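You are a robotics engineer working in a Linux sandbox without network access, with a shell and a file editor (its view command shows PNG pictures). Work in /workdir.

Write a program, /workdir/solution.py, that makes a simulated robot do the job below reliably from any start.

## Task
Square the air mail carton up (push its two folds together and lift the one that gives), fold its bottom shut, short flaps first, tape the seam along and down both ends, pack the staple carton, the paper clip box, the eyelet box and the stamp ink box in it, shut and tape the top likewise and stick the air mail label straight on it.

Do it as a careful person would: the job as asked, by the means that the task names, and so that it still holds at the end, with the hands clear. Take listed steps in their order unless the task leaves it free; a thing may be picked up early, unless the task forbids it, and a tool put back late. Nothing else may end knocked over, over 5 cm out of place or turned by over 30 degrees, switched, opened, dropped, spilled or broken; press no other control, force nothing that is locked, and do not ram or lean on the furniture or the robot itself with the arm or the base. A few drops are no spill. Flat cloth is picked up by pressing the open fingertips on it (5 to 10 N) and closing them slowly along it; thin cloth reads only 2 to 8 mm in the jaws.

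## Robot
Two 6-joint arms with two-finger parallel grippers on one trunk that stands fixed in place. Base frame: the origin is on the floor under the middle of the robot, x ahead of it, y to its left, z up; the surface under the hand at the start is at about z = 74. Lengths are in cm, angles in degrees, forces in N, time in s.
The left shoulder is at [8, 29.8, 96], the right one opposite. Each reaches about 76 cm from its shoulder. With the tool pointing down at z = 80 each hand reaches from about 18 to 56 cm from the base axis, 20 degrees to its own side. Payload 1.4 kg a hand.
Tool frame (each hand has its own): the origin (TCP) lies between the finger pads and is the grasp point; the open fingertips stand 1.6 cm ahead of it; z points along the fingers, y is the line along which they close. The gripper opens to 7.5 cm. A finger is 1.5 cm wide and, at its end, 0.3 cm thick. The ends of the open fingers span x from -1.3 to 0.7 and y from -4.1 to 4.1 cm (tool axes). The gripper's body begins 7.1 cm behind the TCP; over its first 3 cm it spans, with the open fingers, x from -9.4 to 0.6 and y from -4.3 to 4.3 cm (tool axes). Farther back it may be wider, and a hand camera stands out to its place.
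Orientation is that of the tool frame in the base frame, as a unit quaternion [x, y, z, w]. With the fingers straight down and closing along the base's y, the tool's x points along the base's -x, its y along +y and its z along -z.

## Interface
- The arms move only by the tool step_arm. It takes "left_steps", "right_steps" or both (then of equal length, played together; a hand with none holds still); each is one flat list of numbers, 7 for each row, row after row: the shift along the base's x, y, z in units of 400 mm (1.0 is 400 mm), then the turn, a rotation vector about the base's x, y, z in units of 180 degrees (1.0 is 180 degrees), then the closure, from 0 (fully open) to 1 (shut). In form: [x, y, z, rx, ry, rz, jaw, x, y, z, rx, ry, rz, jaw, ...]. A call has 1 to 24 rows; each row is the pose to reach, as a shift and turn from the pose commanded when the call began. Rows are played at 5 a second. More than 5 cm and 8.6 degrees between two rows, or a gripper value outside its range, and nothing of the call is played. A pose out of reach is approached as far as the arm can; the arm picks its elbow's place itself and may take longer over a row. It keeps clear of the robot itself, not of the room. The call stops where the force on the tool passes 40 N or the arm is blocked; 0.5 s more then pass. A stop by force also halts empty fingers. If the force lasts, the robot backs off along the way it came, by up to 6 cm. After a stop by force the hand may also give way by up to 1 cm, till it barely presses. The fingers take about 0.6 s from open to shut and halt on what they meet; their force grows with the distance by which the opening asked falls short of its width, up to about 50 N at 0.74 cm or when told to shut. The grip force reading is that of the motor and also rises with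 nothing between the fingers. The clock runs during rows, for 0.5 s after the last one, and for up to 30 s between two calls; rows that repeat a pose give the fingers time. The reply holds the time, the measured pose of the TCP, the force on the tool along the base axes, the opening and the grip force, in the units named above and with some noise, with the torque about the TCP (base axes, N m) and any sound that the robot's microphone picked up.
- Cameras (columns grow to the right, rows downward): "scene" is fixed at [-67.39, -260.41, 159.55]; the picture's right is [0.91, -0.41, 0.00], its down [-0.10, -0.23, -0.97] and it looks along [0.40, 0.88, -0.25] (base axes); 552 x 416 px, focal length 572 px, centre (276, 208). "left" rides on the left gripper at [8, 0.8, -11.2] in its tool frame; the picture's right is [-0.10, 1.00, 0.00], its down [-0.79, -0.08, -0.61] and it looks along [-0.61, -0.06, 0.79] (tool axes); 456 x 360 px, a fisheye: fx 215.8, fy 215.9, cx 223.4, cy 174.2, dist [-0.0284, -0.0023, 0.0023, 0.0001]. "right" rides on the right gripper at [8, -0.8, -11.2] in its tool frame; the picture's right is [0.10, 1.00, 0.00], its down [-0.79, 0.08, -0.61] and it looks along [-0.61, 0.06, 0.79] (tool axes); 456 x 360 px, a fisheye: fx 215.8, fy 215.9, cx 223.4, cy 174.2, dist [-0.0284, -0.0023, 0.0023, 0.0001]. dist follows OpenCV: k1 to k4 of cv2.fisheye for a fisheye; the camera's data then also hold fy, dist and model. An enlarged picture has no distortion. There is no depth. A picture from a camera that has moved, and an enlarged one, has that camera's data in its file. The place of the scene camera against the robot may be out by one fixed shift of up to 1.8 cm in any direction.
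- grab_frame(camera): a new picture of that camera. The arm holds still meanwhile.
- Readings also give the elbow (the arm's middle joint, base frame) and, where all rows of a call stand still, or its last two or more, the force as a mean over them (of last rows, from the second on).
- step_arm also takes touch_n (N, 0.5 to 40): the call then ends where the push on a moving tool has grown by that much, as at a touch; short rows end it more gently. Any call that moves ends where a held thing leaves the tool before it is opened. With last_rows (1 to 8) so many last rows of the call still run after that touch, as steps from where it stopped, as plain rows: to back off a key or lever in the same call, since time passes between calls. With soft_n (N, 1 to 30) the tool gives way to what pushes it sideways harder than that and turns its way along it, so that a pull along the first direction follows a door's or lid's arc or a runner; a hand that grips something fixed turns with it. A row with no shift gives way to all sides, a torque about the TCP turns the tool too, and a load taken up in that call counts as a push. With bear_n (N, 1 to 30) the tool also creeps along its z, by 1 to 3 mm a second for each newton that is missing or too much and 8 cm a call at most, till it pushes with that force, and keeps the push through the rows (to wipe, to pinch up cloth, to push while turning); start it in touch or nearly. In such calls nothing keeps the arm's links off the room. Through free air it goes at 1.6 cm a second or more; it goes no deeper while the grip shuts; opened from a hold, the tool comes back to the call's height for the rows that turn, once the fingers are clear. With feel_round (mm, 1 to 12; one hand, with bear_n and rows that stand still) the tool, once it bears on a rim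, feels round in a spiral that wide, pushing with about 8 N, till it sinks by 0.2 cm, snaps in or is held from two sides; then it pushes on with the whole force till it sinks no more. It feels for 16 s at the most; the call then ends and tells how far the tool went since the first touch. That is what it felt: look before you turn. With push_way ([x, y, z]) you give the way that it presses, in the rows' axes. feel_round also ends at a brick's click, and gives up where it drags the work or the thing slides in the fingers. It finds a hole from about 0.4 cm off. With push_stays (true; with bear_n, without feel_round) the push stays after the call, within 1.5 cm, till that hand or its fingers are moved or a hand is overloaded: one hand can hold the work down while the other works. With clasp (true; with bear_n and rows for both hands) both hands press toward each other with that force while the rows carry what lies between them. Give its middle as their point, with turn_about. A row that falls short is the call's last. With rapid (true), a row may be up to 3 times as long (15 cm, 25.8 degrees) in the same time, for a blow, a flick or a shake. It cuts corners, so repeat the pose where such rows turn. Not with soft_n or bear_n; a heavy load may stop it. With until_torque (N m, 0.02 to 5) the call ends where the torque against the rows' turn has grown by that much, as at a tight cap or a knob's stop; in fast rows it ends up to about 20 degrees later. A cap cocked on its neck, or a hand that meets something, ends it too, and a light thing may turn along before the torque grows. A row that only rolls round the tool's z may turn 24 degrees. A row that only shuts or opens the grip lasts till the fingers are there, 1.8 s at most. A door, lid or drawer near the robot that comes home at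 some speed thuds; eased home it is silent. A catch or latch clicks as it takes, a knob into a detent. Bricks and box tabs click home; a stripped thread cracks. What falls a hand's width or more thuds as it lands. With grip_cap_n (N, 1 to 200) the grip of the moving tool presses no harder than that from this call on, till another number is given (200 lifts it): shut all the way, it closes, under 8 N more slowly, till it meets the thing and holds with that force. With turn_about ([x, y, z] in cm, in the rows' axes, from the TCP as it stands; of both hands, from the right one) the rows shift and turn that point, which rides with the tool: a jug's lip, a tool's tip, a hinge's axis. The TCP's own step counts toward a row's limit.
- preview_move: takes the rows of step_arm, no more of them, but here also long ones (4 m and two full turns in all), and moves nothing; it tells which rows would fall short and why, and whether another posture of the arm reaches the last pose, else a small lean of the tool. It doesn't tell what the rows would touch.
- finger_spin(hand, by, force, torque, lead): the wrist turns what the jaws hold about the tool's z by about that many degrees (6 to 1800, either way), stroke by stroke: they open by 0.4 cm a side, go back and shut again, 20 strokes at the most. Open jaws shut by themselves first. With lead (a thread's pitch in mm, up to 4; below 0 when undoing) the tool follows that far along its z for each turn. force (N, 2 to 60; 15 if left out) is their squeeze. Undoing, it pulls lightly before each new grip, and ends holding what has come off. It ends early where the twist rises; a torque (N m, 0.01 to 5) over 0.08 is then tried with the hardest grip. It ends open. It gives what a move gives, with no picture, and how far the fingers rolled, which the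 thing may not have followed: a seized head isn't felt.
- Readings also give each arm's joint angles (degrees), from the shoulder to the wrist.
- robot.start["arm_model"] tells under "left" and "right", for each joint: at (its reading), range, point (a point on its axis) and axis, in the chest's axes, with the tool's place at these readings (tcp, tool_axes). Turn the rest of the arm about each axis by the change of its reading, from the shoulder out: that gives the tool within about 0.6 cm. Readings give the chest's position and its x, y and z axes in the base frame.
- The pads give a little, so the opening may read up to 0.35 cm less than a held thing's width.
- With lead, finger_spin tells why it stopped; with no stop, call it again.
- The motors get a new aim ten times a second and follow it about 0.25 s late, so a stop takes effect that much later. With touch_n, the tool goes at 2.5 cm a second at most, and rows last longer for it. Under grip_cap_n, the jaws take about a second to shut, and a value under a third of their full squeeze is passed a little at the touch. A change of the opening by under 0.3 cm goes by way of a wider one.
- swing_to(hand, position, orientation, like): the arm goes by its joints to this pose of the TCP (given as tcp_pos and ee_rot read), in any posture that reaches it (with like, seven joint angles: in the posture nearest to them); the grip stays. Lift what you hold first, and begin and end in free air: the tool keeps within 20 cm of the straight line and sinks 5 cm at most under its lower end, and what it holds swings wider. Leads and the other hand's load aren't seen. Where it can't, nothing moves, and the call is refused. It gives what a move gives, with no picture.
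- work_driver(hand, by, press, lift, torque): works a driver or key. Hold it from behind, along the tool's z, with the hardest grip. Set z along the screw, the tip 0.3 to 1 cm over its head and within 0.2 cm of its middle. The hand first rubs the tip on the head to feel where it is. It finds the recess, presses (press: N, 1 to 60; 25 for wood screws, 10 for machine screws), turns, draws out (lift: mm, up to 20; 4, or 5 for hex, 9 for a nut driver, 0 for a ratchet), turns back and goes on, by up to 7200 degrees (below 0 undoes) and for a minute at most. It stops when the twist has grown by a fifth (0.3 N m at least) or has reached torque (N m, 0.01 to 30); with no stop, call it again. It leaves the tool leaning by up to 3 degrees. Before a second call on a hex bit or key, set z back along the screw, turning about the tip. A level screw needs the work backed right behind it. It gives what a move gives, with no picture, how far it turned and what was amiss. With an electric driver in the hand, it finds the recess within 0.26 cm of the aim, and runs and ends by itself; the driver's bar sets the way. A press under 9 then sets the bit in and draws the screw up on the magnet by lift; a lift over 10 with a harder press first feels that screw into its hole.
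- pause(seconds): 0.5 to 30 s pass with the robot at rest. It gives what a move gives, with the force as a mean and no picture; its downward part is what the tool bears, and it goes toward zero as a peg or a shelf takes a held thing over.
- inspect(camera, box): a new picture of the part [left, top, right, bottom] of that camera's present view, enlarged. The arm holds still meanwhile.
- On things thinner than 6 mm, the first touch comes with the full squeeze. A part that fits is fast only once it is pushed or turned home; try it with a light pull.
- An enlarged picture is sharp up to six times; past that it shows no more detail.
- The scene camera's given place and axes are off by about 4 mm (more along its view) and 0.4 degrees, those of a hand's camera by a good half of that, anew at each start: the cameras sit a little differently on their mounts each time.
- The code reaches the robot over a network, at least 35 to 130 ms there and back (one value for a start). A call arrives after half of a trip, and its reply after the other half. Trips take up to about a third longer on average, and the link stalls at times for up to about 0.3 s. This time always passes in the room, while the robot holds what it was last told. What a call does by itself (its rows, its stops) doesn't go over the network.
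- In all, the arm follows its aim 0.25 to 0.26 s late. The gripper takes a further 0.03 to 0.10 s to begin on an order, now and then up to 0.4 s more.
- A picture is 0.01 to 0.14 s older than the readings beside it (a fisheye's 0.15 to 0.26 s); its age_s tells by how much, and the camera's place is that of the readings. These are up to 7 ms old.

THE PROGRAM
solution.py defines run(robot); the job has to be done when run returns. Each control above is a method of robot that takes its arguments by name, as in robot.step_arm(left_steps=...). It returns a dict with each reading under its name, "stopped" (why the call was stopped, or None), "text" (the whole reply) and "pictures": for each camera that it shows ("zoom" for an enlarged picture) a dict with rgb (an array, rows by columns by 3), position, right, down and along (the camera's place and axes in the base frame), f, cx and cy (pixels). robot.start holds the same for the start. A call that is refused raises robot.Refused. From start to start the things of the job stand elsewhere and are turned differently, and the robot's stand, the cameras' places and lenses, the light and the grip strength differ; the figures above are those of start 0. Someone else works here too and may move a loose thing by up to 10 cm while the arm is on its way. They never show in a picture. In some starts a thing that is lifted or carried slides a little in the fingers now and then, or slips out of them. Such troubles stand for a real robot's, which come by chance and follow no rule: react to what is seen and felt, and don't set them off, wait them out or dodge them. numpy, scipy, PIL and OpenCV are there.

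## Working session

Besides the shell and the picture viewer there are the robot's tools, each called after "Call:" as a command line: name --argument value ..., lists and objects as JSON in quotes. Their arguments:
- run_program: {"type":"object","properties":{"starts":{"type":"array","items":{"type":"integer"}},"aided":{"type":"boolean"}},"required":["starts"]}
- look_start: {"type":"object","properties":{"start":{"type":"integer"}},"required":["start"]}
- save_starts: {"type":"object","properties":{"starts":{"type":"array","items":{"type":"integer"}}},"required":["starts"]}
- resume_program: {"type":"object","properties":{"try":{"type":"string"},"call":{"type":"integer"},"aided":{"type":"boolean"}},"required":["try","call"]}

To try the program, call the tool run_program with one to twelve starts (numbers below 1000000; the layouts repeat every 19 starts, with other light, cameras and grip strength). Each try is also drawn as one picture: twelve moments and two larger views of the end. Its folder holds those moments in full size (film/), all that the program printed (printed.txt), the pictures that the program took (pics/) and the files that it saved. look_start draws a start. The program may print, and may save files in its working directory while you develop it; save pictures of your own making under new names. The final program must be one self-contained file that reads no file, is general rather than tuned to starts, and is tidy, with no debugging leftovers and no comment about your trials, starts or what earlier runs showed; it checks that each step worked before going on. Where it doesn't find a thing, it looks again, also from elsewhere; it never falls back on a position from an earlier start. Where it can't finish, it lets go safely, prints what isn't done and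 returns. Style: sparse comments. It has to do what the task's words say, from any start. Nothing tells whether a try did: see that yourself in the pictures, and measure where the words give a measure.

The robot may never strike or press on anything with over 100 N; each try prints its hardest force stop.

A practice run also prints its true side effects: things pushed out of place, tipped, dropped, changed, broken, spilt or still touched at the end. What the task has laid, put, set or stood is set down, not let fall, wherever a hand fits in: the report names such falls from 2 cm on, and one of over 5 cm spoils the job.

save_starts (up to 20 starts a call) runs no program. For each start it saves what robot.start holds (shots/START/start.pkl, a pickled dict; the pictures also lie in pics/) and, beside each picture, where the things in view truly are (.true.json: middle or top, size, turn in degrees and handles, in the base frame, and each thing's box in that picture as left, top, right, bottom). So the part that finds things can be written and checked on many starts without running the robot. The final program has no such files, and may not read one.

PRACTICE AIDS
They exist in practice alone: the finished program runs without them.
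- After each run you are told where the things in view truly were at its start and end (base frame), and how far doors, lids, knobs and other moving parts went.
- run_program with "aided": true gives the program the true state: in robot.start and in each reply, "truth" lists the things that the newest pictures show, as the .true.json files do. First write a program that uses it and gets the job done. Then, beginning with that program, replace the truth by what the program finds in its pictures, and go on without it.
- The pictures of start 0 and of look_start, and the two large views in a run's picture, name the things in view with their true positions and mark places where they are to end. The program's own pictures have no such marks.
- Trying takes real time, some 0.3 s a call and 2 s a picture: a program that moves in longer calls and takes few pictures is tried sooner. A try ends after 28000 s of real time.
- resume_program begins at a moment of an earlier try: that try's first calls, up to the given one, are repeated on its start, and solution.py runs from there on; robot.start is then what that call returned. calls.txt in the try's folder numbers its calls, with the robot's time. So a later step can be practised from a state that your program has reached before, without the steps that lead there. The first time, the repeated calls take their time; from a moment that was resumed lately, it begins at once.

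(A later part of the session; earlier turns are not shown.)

View /workdir/runs/062_start188/film.png

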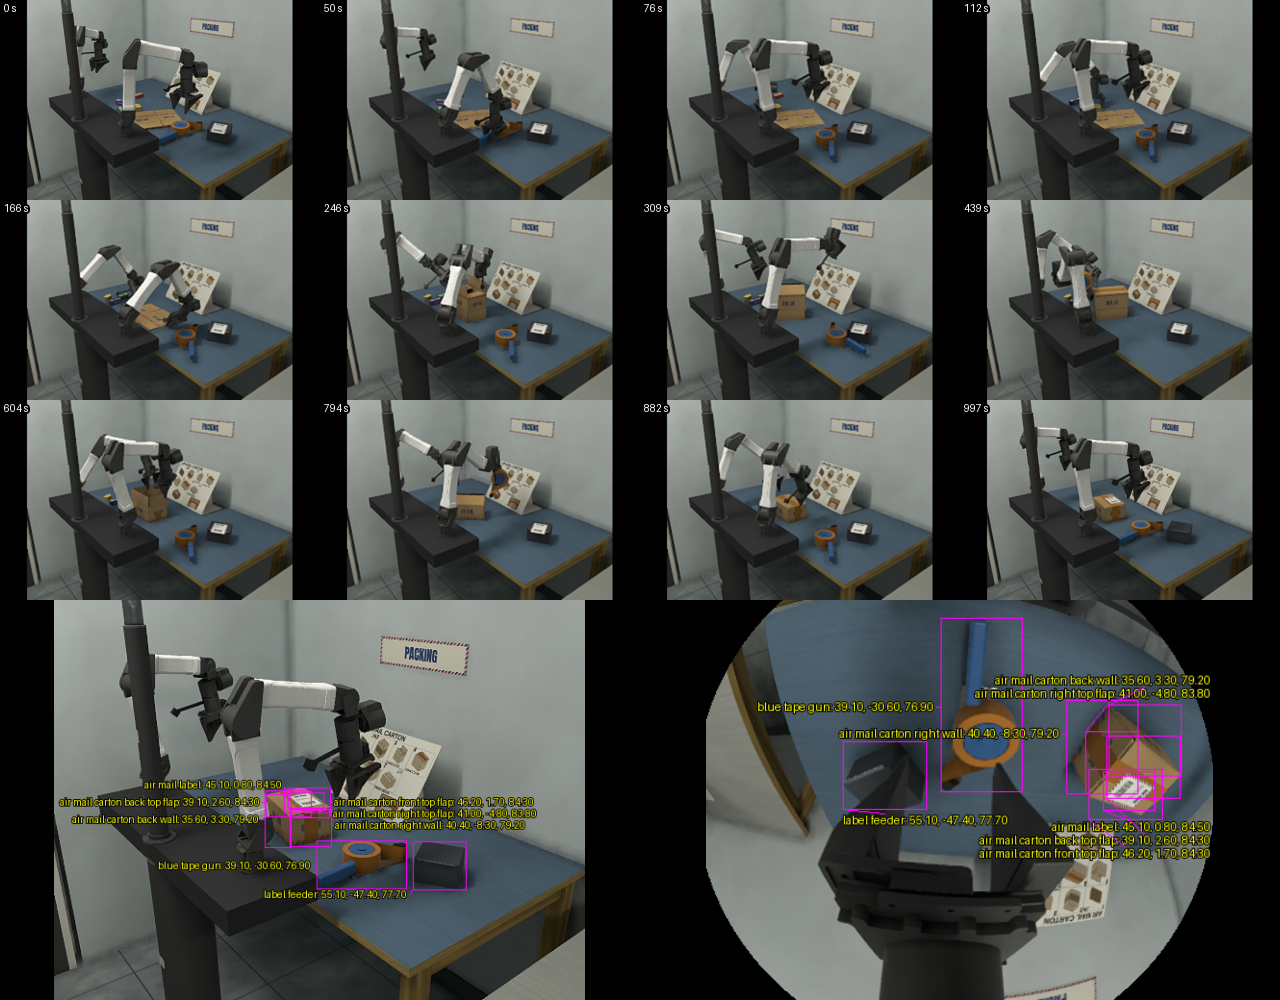

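```bash
cd /workdir; for d in runs/062_*; do echo "$d $(wc -l < $d/calls.txt) $(tail -1 $d/calls.txt) $(awk '{print $4}' $d/calls.txt | sort | uniq -c | tr '\n' ' ')"; done; awk 'NF>4' runs/062_*/calls.txt | head; ls runs/062_start188/film; ls runs/062_start188/pics | wc -l
```

```text
runs/062_start188 543 543 997.0 s step_arm     151 grab_frame      35 pause     357 step_arm 
runs/062_start189 491 491 919.4 s step_arm     137 grab_frame      25 pause     329 step_arm 
runs/062_start190 506 506 928.2 s step_arm     142 grab_frame      23 pause     341 step_arm 
runs/062_start191 486 486 907.9 s step_arm     142 grab_frame      22 pause     322 step_arm 
runs/062_start192 483 483 926.9 s step_arm     137 grab_frame      18 pause     328 step_arm 
runs/062_start193 494 494 908.2 s step_arm     141 grab_frame      19 pause     334 step_arm 
runs/062_start194 451 451 874.5 s step_arm     132 grab_frame      17 pause     302 step_arm 
runs/062_start195 469 469 876.6 s step_arm     134 grab_frame      18 pause     317 step_arm 
runs/062_start196 461 461 856.0 s step_arm     128 grab_frame      19 pause     314 step_arm 
runs/062_start197 495 495 893.5 s step_arm     141 grab_frame      24 pause     330 step_arm 
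runs/062_start198 464 464 868.0 s step_arm     132 grab_frame      19 pause     313 step_arm 
runs/062_start199 515 515 950.1 s step_arm     146 grab_frame      22 pause     347 step_arm 
00_0s.png
01_50s.png
02_76s.png
03_112s.png
04_166s.png
05_246s.png
06_309s.png
07_439s.png
08_604s.png
09_794s.png
10_882s.png
11_997s.png
308
```

```bash
cd /workdir; sed -n 150,260p runs/062_start188/calls.txt | awk '{printf "%s:%s:%s ", $1,$2,substr($4,1,4)}'; echo; ls runs/062_start188/pics | grep png | tr '\n' ' '; cat dev/pm.py
```

```text
150:244.7:grab 151:246.2:step 152:250.6:step 153:259.2:paus 154:262.2:step 155:266.8:step 156:266.9:grab 157:267.0:grab 158:270.5:step 159:270.6:grab 160:270.7:grab 161:271.9:step 162:273.9:step 163:278.4:step 164:279.4:step 165:280.4:step 166:282.6:step 167:282.7:grab 168:282.8:grab 169:287.7:step 170:292.3:step 171:292.4:grab 172:293.6:step 173:295.2:step 174:296.4:step 175:297.5:paus 176:299.5:step 177:302.5:step 178:303.8:paus 179:309.2:step 180:314.2:step 181:315.4:paus 182:316.5:step 183:318.0:paus 184:319.7:step 185:325.2:step 186:330.4:step 187:331.2:step 188:332.4:step 189:337.6:step 190:338.9:paus 191:339.9:step 192:339.9:grab 193:340.0:grab 194:343.4:step 195:343.5:grab 196:344.7:step 197:346.3:step 198:347.5:step 199:348.6:paus 200:350.6:step 201:352.7:step 202:354.1:step 203:355.5:step 204:356.2:step 205:357.2:step 206:358.5:paus 207:359.7:step 208:359.8:grab 209:361.1:paus 210:361.1:grab 211:366.1:step 212:370.7:step 213:372.0:paus 214:373.0:step 215:373.0:grab 216:374.3:step 217:375.9:step 218:376.9:step 219:377.9:paus 220:379.9:step 221:385.6:step 222:391.0:step 223:392.3:paus 224:393.3:step 225:394.9:paus 226:394.9:grab 227:398.0:step 228:398.0:grab 229:398.1:grab 230:399.4:step 231:401.2:step 232:402.4:step 233:403.6:step 234:403.6:grab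 235:405.9:step 236:410.1:step 237:414.3:step 238:418.5:step 239:420.9:step 240:422.5:step 241:425.5:step 242:429.7:step 243:434.5:step 244:439.1:step 245:441.3:step 246:446.3:step 247:448.3:step 248:451.0:step 249:456.5:step 250:461.7:step 251:463.1:step 252:464.5:step 253:465.3:step 254:466.3:step 255:467.5:step 256:467.5:grab 257:472.7:step 258:472.8:grab 259:472.9:grab 260:477.8:step 
000_left.png 000_right.png 000_scene.png 002_left.png 003_right.png 005_left.png 006_right.png 009_left.png 010_right.png 012_left.png 013_right.png 017_left.png 018_right.png 021_left.png 022_right.png 026_left.png 027_right.png 029_left.png 030_right.png 034_right.png 049_right.png 053_left.png 068_left.png 070_left.png 085_left.png 087_left.png 101_left.png 104_left.png 105_right.png 109_left.png 110_right.png 113_left.png 114_right.png 118_left.png 119_right.png 122_left.png 123_right.png 127_left.png 128_right.png 131_left.png 132_right.png 150_left.png 151_right.png 153_left.png 154_right.png 162_left.png 163_right.png 165_left.png 166_right.png 173_left.png 174_right.png 176_left.png 177_right.png 185_left.png 186_right.png 188_left.png 189_right.png 197_left.png 198_right.png 202_right.png 225_left.png 226_right.png 228_right.png 242_right.png 244_right.png 250_right.png 262_right.png 264_left.png 265_right.png 270_left.png 295_right.png 297_left.png 298_right.png 300_left.png 301_right.png 309_left.png 310_right.png 312_left.png 313_right.png 315_left.png 317_left.png 318_right.png 325_left.png 326_right.png 328_left.png 329_right.png 335_left.png 336_right.png 339_left.png 348_left.png 349_right.png 350_left.png 356_left.png 360_left.png 368_left.png 370_left.png 372_left.png 374_left.png 376_right.png 377_left.png 384_left.png 388_left.png 396_left.png 397_right.png 398_left.png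 405_left.png 407_left.png 410_left.png 417_left.png 418_right.png 419_left.png 425_left.png 428_left.png 429_right.png 435_left.png 436_right.png 438_left.png 439_right.png 447_left.png 448_right.png 450_left.png 451_right.png 457_left.png 458_right.png 460_left.png 461_right.png 469_left.png 470_right.png 473_right.png 482_right.png 485_left.png 486_right.png 491_left.png 514_right.png 516_left.png 517_right.png 519_left.png 520_right.png 528_left.png 529_right.png 531_left.png 532_right.png 534_left.png 535_right.png 542_left.png 543_right.png 546_right.png 557_right.png 563_left.png 564_right.png 579_left.png 580_right.png 582_right.png 595_right.png """pm.py RUN cols scale name...: sheet of a run's own pictures"""
import sys,cv2,numpy as np,glob
run,cols,k=sys.argv[1],int(sys.argv[2]),float(sys.argv[3]); ims=[]
for n in sys.argv[4:]:
    f=glob.glob('/workdir/runs/%s/pics/%03d_*.png'%(run,int(n)))
    if not f: continue
    im=cv2.resize(cv2.imread(f[0]),None,fx=k,fy=k,interpolation=cv2.INTER_AREA); cv2.putText(im,f[0].split('/')[-1][:-4],(2,12),0,.45,(0,255,255),1); ims.append(im)
ims+=[ims[0]*0]*(-len(ims)%cols)
cv2.imwrite('/workdir/pics/m.png',np.vstack([np.hstack(ims[i:i+cols]) for i in range(0,len(ims),cols)]))
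```

```bash
cd /workdir; cat src/f_carry.py src/i_tape.py
```

```text
# ---------------------------------------------------------------- carrying the tape gun and the boxes

GUN_BALLS = np.vstack([beads((-28, 3.15, 0), (-17, 3.15, 0), 1.5, 5), beads((-4, 2, 0), (-0.5, 0.3, 0), 2.4, 2),
                       [(*(ROLL + 3.1 * flat(a)), 2.6) for a in range(0, 360, 45)]])
GUN_MIDDLE, GUN_WEIGHT, HANDLE = vec(-12, 4.5, 0), 4.5, 2.2
FORWARD = [Pose((-22.6, 3.15, height), down(0, lean)) for lean, height in ((0, -0.5), (-8, 0.3), (10, -0.7))]
BACKWARD = Pose((-19.4, 3.15, -0.7), down(180))
HANDY = vec(40, 32, TABLE)

# In the carton: the box's place along and across the seam and its tilt; the hand's lean and its place along the box.
SLOTS = {"staple carton": (2.3, 1.2, 1, -1, 2.3), "paper clip box": (-6.0, 1.8, 8.5, 31, 0.2),
         "eyelet box": (-6.4, -3.8, -19, 34, 0.2), "stamp ink box": (1.4, -4.2, -18, -5, 0.9)}


def way_up(pose, balls, rise):
    """From the table up into the air, out from under the robot's beam first where that is needed."""
    out = max(0, 17.5 - (placed(pose, balls) @ (1, 0, 0, -1)).min()) * X
    return [pose.shifted(by) for by in ([0.3 * Z, out + 0.3 * Z] if out[0] else []) + [out + rise * Z]]


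def holds(bench, hand, width):
    return abs(bench.arms.width(hand) - width) < 1


def take_up(bench, hand, name, grip, balls, weight, rise, width, **squeeze):
    """Grips the thing under the hand and lifts it; says whether it has come along."""
    arms, at = bench.arms, bench.things[name].pose @ grip
    wide, balls = arms.opening[hand], placed(grip.inv(), balls)
    if not (arms.go(hand, at.shifted(2.5 * Z), speed=14) or arms.go(hand, at, speed=4, hold=1)):
        arms.grip(hand, 0, **squeeze)
        if holds(bench, hand, width):
            bench.room.held[hand], arms.load[hand] = balls, (weight[0] * Z, grip.inv() @ weight[1])
            arms.wait(0.5)
            stopped = arms.go(hand, way_up(at, balls, rise), speed=9)
            if holds(bench, hand, width):
                if not stopped:
                    bench.carried[name], bench.grips[hand] = bench.things.pop(name), grip
                    return True
                arms.go(hand, at, speed=8)
    let_go(bench, hand, wide)
    arms.go(hand, at.shifted(rise * Z))
    return False


def let_go(bench, hand, opening):
    arms = bench.arms
    bench.room.held[hand], arms.load[hand], arms.point[hand] = NOTHING, (np.zeros(3), TIP), TIP
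    arms.go(hand, arms.want[hand])
    arms.grip(hand, opening, grip_cap_n=200)


def set_down(bench, hand, name, pose, grip, rise, width, opening):
    """Carries the held thing to the pose and leaves it there; says whether it stayed in the hand so long."""
    arms, end = bench.arms, pose @ grip
    *low, high = way_up(end, bench.room.held[hand], rise)
    bench.room.travel(**{hand: high}, speed=15, spin=30)
    kept = holds(bench, hand, width)
    if kept:
        arms.go(hand, (low[-1] if low else end).shifted(2 * Z), speed=12)
        arms.go(hand, low[::-1] + [end], speed=4, hold=1)
    let_go(bench, hand, opening)
    if kept:
        arms.shift(hand, rise * Z)
    bench.things[name] = bench.carried.pop(name).at(pose)
    return kept


def gun_grip(bench, grips, poses):
    """The easiest of the grips for the gun at all these poses."""
    return bench.room.easiest("right", grips, lambda grip: [(pose @ grip).shifted(z * Z) for pose in poses for z in (0, 10)],
                              but=("gun", "carton", "table"), opening=5.5, enough=2.2)


def take_gun(bench, grips, goals=()):
    """Picks the gun up; returns the grip, or None if it has been moved or has not come along."""
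    def grip():
        return gun_grip(bench, grips, [bench.things["gun"].pose, *goals])[0]

    if bench.hover("gun", lambda: {"right": (bench.things["gun"].pose @ grip()).shifted(10 * Z)}, 5.5):
        chosen, bench.gun_home = grip(), bench.gun_home or bench.things["gun"].pose
        if take_up(bench, "right", "gun", chosen, GUN_BALLS, (GUN_WEIGHT, GUN_MIDDLE), 11, HANDLE):
            return chosen
    return None


def lay_gun(bench, goal, grip):
    """Sets the held gun down and says whether it is then seen to lie at the goal."""
    if not (set_down(bench, "right", "gun", goal, grip, 11, HANDLE, 5.5) and bench.see("gun", bench.views(["right"]))):
        bench.seek("gun")
    return goal.near(bench.things["gun"].pose, 2.5, 10)


def move_gun(bench, goal):
    """Takes the gun to the goal, by way of its parking place where no grip serves both ends."""
    grips = FORWARD + [BACKWARD]
    for _ in range(7):
        pose = bench.things["gun"].pose
        stop = goal if pose.near(bench.gun_park, 3, 12) or gun_grip(bench, grips, [pose, goal])[1] > 0.3 else bench.gun_park
        if (grip := take_gun(bench, grips, [stop])) and lay_gun(bench, stop, grip) and stop is goal:
            return
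    raise Failed("the tape gun could not be moved")


def draw_gun(bench):
    """Picks the gun up the way round that taping needs."""
    for _ in range(5):
        pose = bench.things["gun"].pose
        if not pose.near(bench.gun_park, 3, 12) and gun_grip(bench, [BACKWARD], [pose])[1] < 1:
            move_gun(bench, bench.gun_park)
        if take_gun(bench, [BACKWARD]):
            return
    raise Failed("the tape gun could not be picked up")


def parking_place(bench):
    """A place aside for the gun, turned so far that it can be gripped from either end."""
    best, lane = (None, -np.inf), work_room(bench, "right")
    obstacles = bench.room.obstacles(("gun", "carton", "table"))
    places = lattice(np.arange(bench.near + 6, 50, 2), np.arange(-30, bench.right_end + 8, -2), range(25, 75, 6))
    costs = 0.02 * np.linalg.norm(places[:, :2] - (36, -38), axis=1)
    for (x, y, yaw), cost in zip(places[np.argsort(costs)], np.sort(costs)):
        pose = Pose((x, y, GUN_HEIGHT), rot(Z, yaw)) @ Pose(-ROLL)
        balls = placed(pose, GUN_BALLS)
        score = min(clear_of(balls, obstacles), apart(balls, lane) + 0.5, margin("right", pose @ BACKWARD) / 8, 2.5)
        if "carton" in bench.things:
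            score = min(score, clear_of(balls, bench.things["carton"].boxes()))
        if score - cost > best[1]:
            score = min(score, gun_grip(bench, [BACKWARD], [pose])[1], gun_grip(bench, FORWARD[:1], [pose])[1])
            best = max(best, (pose, score - cost), key=lambda pair: pair[1])
    return best[0]


def box_opening(thing):
    return min(OPEN, thing.shape[1] + 2.8)


def box_balls(thing):
    length, width, height = thing.shape
    return beads((-length / 3, 0, height / 2), (length / 3, 0, height / 2), width / 2, 3)


def seek_boxes(bench, name):
    """Looks for the box, and at the others, which it may have struck."""
    views = bench.seek(name)
    for other in BOXES.keys() & bench.things.keys() - {name}:
        bench.see(other, views, yaws=range(-90, 90, 15))


def box_grips(thing, lean, along, skew=0, tilt=0):
    """A grip across the box from either end."""
    height = max(thing.shape[2] - 1.7, 0.8) + 0.06 * abs(tilt)
    return [Pose(R=rot(Z, end)) @ tip(vec(along, 0, height), down(skew, lean) @ rot(X, tilt)) for end in (0, 180)]


def easiest_grip(bench, name, thing, grips):
    low = (name, "table") + ("carton",) * int(bench.things["carton"].shape[0] < 45)
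    return bench.room.easiest("left", grips, lambda grip: [(thing.pose @ grip).shifted(z * Z) for z in (0.3, 7)],
                              but=low, opening=box_opening(thing), enough=1.8, also=[BERTH])


def packing_grip(bench, name, thing):
    return easiest_grip(bench, name, thing, box_grips(thing, *SLOTS[name][3:]))


def any_grip(bench, name, thing):
    """The most upright grip that has room, and that room."""
    slants = itertools.product((0, 15, -15, 30, 40, 48), (0, 15, -15), (0, 8, -8))
    return easiest_grip(bench, name, thing, [
        grip for lean, skew, tilt in sorted(slants, key=lambda slant: np.abs(slant) @ (1, 1.5, 4))
        for grip in box_grips(thing, lean, (1.9 - thing.shape[0] / 2) * (lean > 30), skew, tilt)])


def take_box(bench, name, choose):
    """Picks the box up with the grip that is chosen for it; returns that grip, or None if the box has not come along."""
    def grip():
        return choose(bench, name, bench.things[name])

    if not bench.hover(name, lambda: {"left": (bench.things[name].pose @ grip()[0]).shifted(7 * Z)},
                       box_opening(bench.things[name])) or on_edge(bench.things[name]) or leans(bench.things[name]):
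        return None
    (chosen, ease), (_, width, height), balls = grip(), bench.things[name].shape, box_balls(bench.things[name])
    if ease > 0.3 and take_up(bench, "left", name, chosen, balls, (1.0, height / 2 * Z), 7, width, grip_cap_n=25):
        return chosen
    seek_boxes(bench, name)
    return None


def hooking(bench, name):
    """Where the fingertips catch behind a far box, and where they pull it."""
    thing = bench.things[name]
    pull = unit(HANDY - thing.pose.p)
    behind = np.min(thing.shape[:2] / 2 / (np.abs(pull @ thing.pose.R)[:2] + 1e-6)) + 0.6
    return thing.pose.p + (thing.shape[2] - 0.6) * Z - behind * pull, 10 * pull


def sliding(bench, name):
    """Where the fingertips press on a box that lies too near something else, and where they pull it."""
    thing, obstacles = bench.things[name], bench.room.obstacles((name, "table"))

    def merit(pull):
        rooms = [clear_of(placed(thing.pose.shifted(t * pull), box_balls(thing)), obstacles) for t in (0.3, 0.65, 1)]
        end = thing.pose.p + pull
        return np.minimum(rooms, (1, 2, 4.5)).sum() - 0.2 * np.linalg.norm(end - HANDY) + min(end[0] - bench.near - 5, 0)

    return thing.pose @ (thing.shape[2] * Z), max((7 * flat(angle) for angle in range(0, 360, 20)), key=merit)


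def tipping(bench, name):
    """Where the fingertips press on a box that stands on edge, and where they pull it over."""
    pose, height = bench.things[name].pose, bench.things[name].shape[2]
    obstacles = bench.room.obstacles((name, "table"))
    pull = max((pose.R[:, 1], -pose.R[:, 1]), key=lambda pull: pull @ unit(HANDY - pose.p)
               + min(clear_of(beads(pose.p + 4 * pull, pose.p + (height + 1) * pull, 2, 2), obstacles), 3))
    return pose.p + height * Z + 0.6 * pull, height * (0.9 * pull - 0.3 * Z)


def drag_box(bench, name, way, opening=0.0, press=2.0):
    arms = bench.arms

    def stroke():
        top, pull = way(bench, name)
        points = [top + 6 * Z, top, top + pull]
        leans = [facing("left", heading(top - (6, 30, 0)), pitch, 0, roll)
                 for roll in (0, 70, -70) for pitch in (75, 60, 50, 42)[opening > 0:]]
        leans += [facing("left", 0, pitch, 0, roll) for pitch in (100, 110, 120) for roll in (-45, 45, -80, 80)]
        R = bench.room.easiest("left", leans, lambda R: [tip(p, R) for p in points], (name,), opening, 2, [BERTH])[0]
        return [tip(p, R) for p in points]

    if not bench.hover(name, lambda: {"left": stroke()[0]}, opening):
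        return
    (_, top, end), thing = stroke(), bench.things[name]
    pull = (end.p - top.p) * (1, 1, 0)
    if not arms.go("left", [top, (top, -(press + 0.5) * Z)], speed=6, hold=1):
        arms.go("left", (end, 2 * unit(pull) - press * Z), speed=5)
    arms.go("left", [arms.want["left"].shifted(-0.7 * unit(pull)), arms.want["left"].shifted(7 * Z - unit(pull))])
    bench.things[name] = thing.sides[0].at(grounded(thing.pose).shifted(0.9 * pull))
    seek_boxes(bench, name)


def readiness(bench, name, thing):
    """Over 1 where the box is out of the carton's way and can be gripped as it is to be packed."""
    return min(thing.pose.p[1] - 27, clear_of(work_room(bench, "left"), thing.boxes()), packing_grip(bench, name, thing)[1])


def free_spot(bench, name, grip):
    thing, best = bench.carried[name], (None, -np.inf)
    others = [bench.things[other].pose.p for other in BOXES if other in bench.things] + [vec(0, 0, 0)]
    spots = lattice(np.arange(max(bench.near + 5, 27), 56, 2), np.arange(31, bench.left_end - 6, 2), (TABLE,))
    costs = 0.3 * np.maximum(11 - cdist(spots, others).min(axis=1), 0) + 0.01 * np.linalg.norm(spots - (46, 34, TABLE), axis=1)
    for spot, cost in zip(spots[np.argsort(costs)], np.sort(costs)):
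        if 1.8 - cost > best[1]:
            there = thing.at(Pose(spot, rot(Z, heading(spot - (6, 30, 0)) - heading(grip.R[:, 1]) + 90)))
            score = min(readiness(bench, name, there), easiest_grip(bench, name, there, [grip])[1], 1.8)
            best = max(best, (there.pose, score - cost), key=lambda pair: pair[1])
    return best[0]


def put_aside(bench, name, grip):
    thing = bench.carried[name]
    if not (set_down(bench, "left", name, free_spot(bench, name, grip), grip, 7, thing.shape[1], box_opening(thing))
            and bench.see(name, bench.views(["left"]))):
        seek_boxes(bench, name)


def stage_box(bench, name, ready):
    """Moves the box till it lies so that ready() gives over 1 for it."""
    for _ in range(10):
        thing = bench.things[name]
        if on_edge(thing):
            drag_box(bench, name, tipping)
        elif not perched(thing) and ready(thing) > 1:
            return
        elif not leans(thing) and any_grip(bench, name, thing)[1] >= 1:
            if grip := take_box(bench, name, any_grip):
                put_aside(bench, name, grip)
        elif thing.pose.p[0] < 55 or perched(thing):
            drag_box(bench, name, sliding, press=4.5)
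        else:
            drag_box(bench, name, hooking, opening=2.5)
    raise Failed(f"the {name} could not be brought within reach")


def choose_spots(bench):
    """Draws the places for opening the carton and for working on it away from the label feeder as far as need be."""
    feeder, far = np.concatenate([bench.room.fixed["feeder"], bench.things["label"].boxes()]), bench.spot[0]

    def tried(place):
        y, flat_x, flat_y = place
        bench.spot, bench.flat_spot = vec(far, y, TABLE), vec(flat_x, flat_y, TABLE)
        rooms = [min(clear_of(balls, feeder), 2.7) for balls in np.split(work_room(bench, "right"), 5)]
        return sum(rooms) - 0.3 * y + 0.15 * flat_x - 0.05 * flat_y

    tried(max(lattice((2, 3, 4), [x for x in far - np.arange(4) if x == far or x >= bench.near + 13], range(-2, 4)), key=tried))


def make_room(bench):
    choose_spots(bench)
    bench.room.travel(**HOME)
    bench.gun_park = parking_place(bench)
    move_gun(bench, bench.gun_park)
    bench.room.travel(right=HOME["right"])
    for name in sorted(BOXES, key=lambda name: bench.things[name].pose.p[0]):
        stage_box(bench, name, lambda thing: readiness(bench, name, thing))


# ---------------------------------------------------------------- taping

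UPENDED = np.column_stack([-Z, -X, Y])
FOOTPRINT = np.pad(lattice((-10.9, 10.9), (-7.4, 7.4), (0,)), ((0, 0), (0, 1)))
WALL, ROLLER, TAIL = 12.15, 1.4, 4.4

# The roller's place along the seam and over the lid, the gun's tilt, and its push along the seam and upward.
BEFORE_WALL = (-15, 5, 5)
FIRST_WALL = ((-14.3, 2, 0), (-14.3, -TAIL, 0), (-WALL, -TAIL, 0), (-WALL, -TAIL, 0, 6), (-WALL, -0.6, 0, 6), (-WALL, 0.4, 0, 2),
              (-12.4, 2.9, 0), (-9.5, 3.2, 5), (-9.5, ROLLER, 8), (-9.5, ROLLER, 8, 0, -6), (-2, ROLLER, 10, 0, -6))
SEAM = ((9.5, ROLLER, 15, 0, -6), (10.5, 1.8, 18), (13, 1.8, 26))
LAST_WALL = [((13, -1.6, tilt), (WALL, -1.6, tilt, -6), (WALL, -TAIL, tilt, -6)) for tilt in (50, 43)]
CUT = [(WALL, back - TAIL, tilt, -4) for back, tilt in ((0, 36), (0, 31), (0.8, 30), (1.6, 28), (2.4, 26))]
AWAY = ((15, -5.5, 40), (16, 4, 22), (5, 7, 10))


def lid_of(carton):
    return rim_of(carton).shifted(CARD / 2 * Z)


def rolling(lid, grip, along, up, tilt, push=0.0, lift=0.0):
    return lid @ Pose((along, 0, up), rot(Y, tilt) @ UPENDED) @ grip, lid.R @ vec(push, 0, lift)


def straddling(lid, up, force=0.0):
    """The open left fingertips on both long flaps, near the seam's last end."""
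    return tip(lid @ (6.5, 0, up), leaning(heading(lid.R[:, 0]), 42)), -force * Z


def pinning(lid, up, force=0.0):
    """The shut left fingertips on the lid, beside the gun's way."""
    return tip(lid @ (7, -5.6, up), leaning(heading(lid.R[:, 0]) - 45, 55, -45)), -force * Z


def taping_place(bench):
    """Where on the table, and how turned, the carton leaves both arms most room for taping."""
    height, held = lid_of(bench.things["carton"]).p[2], placed(BACKWARD.inv(), GUN_BALLS)
    obstacles, best = bench.room.obstacles(("carton", "gun", "table")), (None, -np.inf)

    def rooms(lid):
        yield clear_of(placed(Pose((*lid.p[:2], TABLE + 1), lid.R), FOOTPRINT), obstacles) + 1
        for left, keys in ((straddling(lid, 0)[0], (FIRST_WALL[1], FIRST_WALL[-1])),
                           (pinning(lid, 0)[0], (SEAM[0], *LAST_WALL[0][::2], CUT[1]))):
            yield margin("left", left) / 8
            for key in keys:
                pose = rolling(lid, BACKWARD, *key)[0]
                balls = np.vstack([arm_balls("right", pose, 2), placed(pose, held)])
                yield from (margin("right", pose) / 8, clear_of(balls[6:], obstacles), apart(balls, arm_balls("left", left, 3)))
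        for h in HANDS:
            pose = herding(h, lid, 3)[0]
            yield from (margin(h, pose) / 5, clear_of(arm_balls(h, pose, OPEN)[6:], obstacles))

    for x, y, yaw in lattice(bench.spot[0] + vec(0, 2, -2, -4, -6), (2, 0, 4, -2, -4), (140, 136, 144, 148)):
        if x >= bench.near + 10:
            lid, least = Pose((x, y, height), rot(Z, yaw)), 3.0
            for room in rooms(lid):
                least = min(least, room)
                if least < best[1] + 0.1:
                    break
            else:
                best = lid, least
    return best[0]


def seat_in_hand(bench):
    """The right hand's grip on the gun as the roll's outline shows it; None if the gun has slid or turned too far."""
    def seat(shape):
        return Pose(shape[:3], rot(Y, shape[3])) @ BACKWARD.inv()

    hand, views = bench.arms.pose("right"), bench.views(["right"], hiding=())
    roll = Thing(lambda shape: GUN.at(seat(shape)).boxes(), GUN.colours[:-1], 0.7)
    fit = max((Fit([roll.at(hand, (0, 0, 0, pivot))], [(0,) * 6 + (1.5, 0.2, 0.5, 12)], views, FROM_AFAR)
               for pivot in (0, -20, 20, -40)), key=lambda fit: fit.share)
    grip = seat(fit.thing.shape).inv() if fit.sure else BACKWARD
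    bench.room.held["right"] = placed(grip.inv(), GUN_BALLS)
    if not grip.near(BACKWARD, 3, 10):
        return None
    return BACKWARD.toward(grip, np.interp(grip.inv().gap(BACKWARD.inv())[0], (1, 2), (0.5, 1)))


def roll_strip(bench, grip):
    """Holds the flaps down and rolls one strip up the first wall, along the seam and down the last."""
    arms = bench.arms

    def lid():
        return lid_of(bench.things["carton"])

    def roll(keys, **options):
        return arms.go("right", [rolling(lid(), grip, *key) for key in keys], hold=1, **options)

    def hold_down():
        arms.go("left", straddling(lid(), 5), speed=10)
        for up, force, opening in ((2.4, 10, OPEN), (1.5, 11, 5), (0.6, 11, 3.2)):
            arms.go("left", straddling(lid(), up, force), speed=4, opening=opening, hold=1)

    def pin():
        arms.go("left", [arms.want["left"], straddling(lid(), 5)], speed=5)
        arms.go("left", pinning(lid(), 3), opening=0)
        arms.go("left", [pinning(lid(), 0.4), pinning(lid(), 0.4, 10)], speed=3, hold=1)

    arms.point["right"], arms.load["right"] = grip.inv().p, (GUN_WEIGHT * Z, grip.inv() @ GUN_MIDDLE)
    if not bench.hover("carton", lambda: {"left": straddling(lid(), 9)[0]}, OPEN, LOOSE):
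        return False
    hold_down()
    note_flaps(bench, LONG, 89)
    bench.see("carton", bench.views(["left"]), (1, 1, 0, 0, 0, 3), 0)
    if not (roll(FIRST_WALL[:2], speed=8) or roll(FIRST_WALL[2:], speed=3)):
        pin()
        slowly = {"speed": 3, "spin": 15}
        if not (roll(SEAM[:1], speed=4) or roll(SEAM[1:] + LAST_WALL[0], **slowly) and roll(LAST_WALL[1], **slowly)):
            for key in CUT:
                if roll([key], speed=4, spin=15) or "snap" in arms.last["text"]:
                    break
            roll(AWAY, speed=8)
    arms.go("left", [arms.want["left"], arms.want["left"].shifted(6 * Z)], speed=8)
    return True


def lay_tape(bench):
    for _ in range(4):
        draw_gun(bench)
        bench.room.travel(left=stance("left", *LOOKOUTS[0]), speed=15, spin=30,
                          right=rolling(lid_of(bench.things["carton"]), BACKWARD, *BEFORE_WALL)[0])
        bench.arms.wait(1)
        grip = holds(bench, "right", HANDLE) and seat_in_hand(bench)
        rolled = grip and roll_strip(bench, grip)
        bench.room.travel(left=HOME["left"])
        lay_gun(bench, bench.gun_park, grip or BACKWARD)
        if rolled:
            return
        herd(bench, taping_place(bench))
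    raise Failed("the tape gun does not stay in the hand")


def taped(bench):
    """Whether the tape's deeper colour shows all along the seam and down both ends."""
    views, lid = bench.look_from(LOOKOUTS[0]), lid_of(bench.things["carton"])
    spots = [(vec(x, 0, 0), Z) for x in range(-9, 10, 3)] + [(vec(10.9 * side, 0, -2.2), side * X) for side in (-1, 1)]

    def warmth(view, points):
        red, _, blue = np.log(view.read(view.rgb, view.pixels(points)[None])[0].T + 0.025)
        return np.median(red - blue)

    def contrast(view, spot, normal):
        points = lid @ (spot + lattice((0,), (-1, 0, 1, -5.4, -4.7, -4, 4, 4.7, 5.4), (0,)))
        seen = unit(view.pose.p - points[1]) @ lid.R @ normal > 0.15 and view.shows(points[:3]).all()
        return warmth(view, points[:3]) - warmth(view, points[3:]) if seen else 0

    return all(max(contrast(view, *spot) for view in views) > 0.17 for spot in spots)


def tape_shut(bench):
    for _ in range(3):
        herd(bench, taping_place(bench))
        lay_tape(bench)
        shut = check_flaps(bench, LONG).min() > 78
        herd(bench)
        if shut and taped(bench):
            return
    raise Failed("the tape does not hold the seam")
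```

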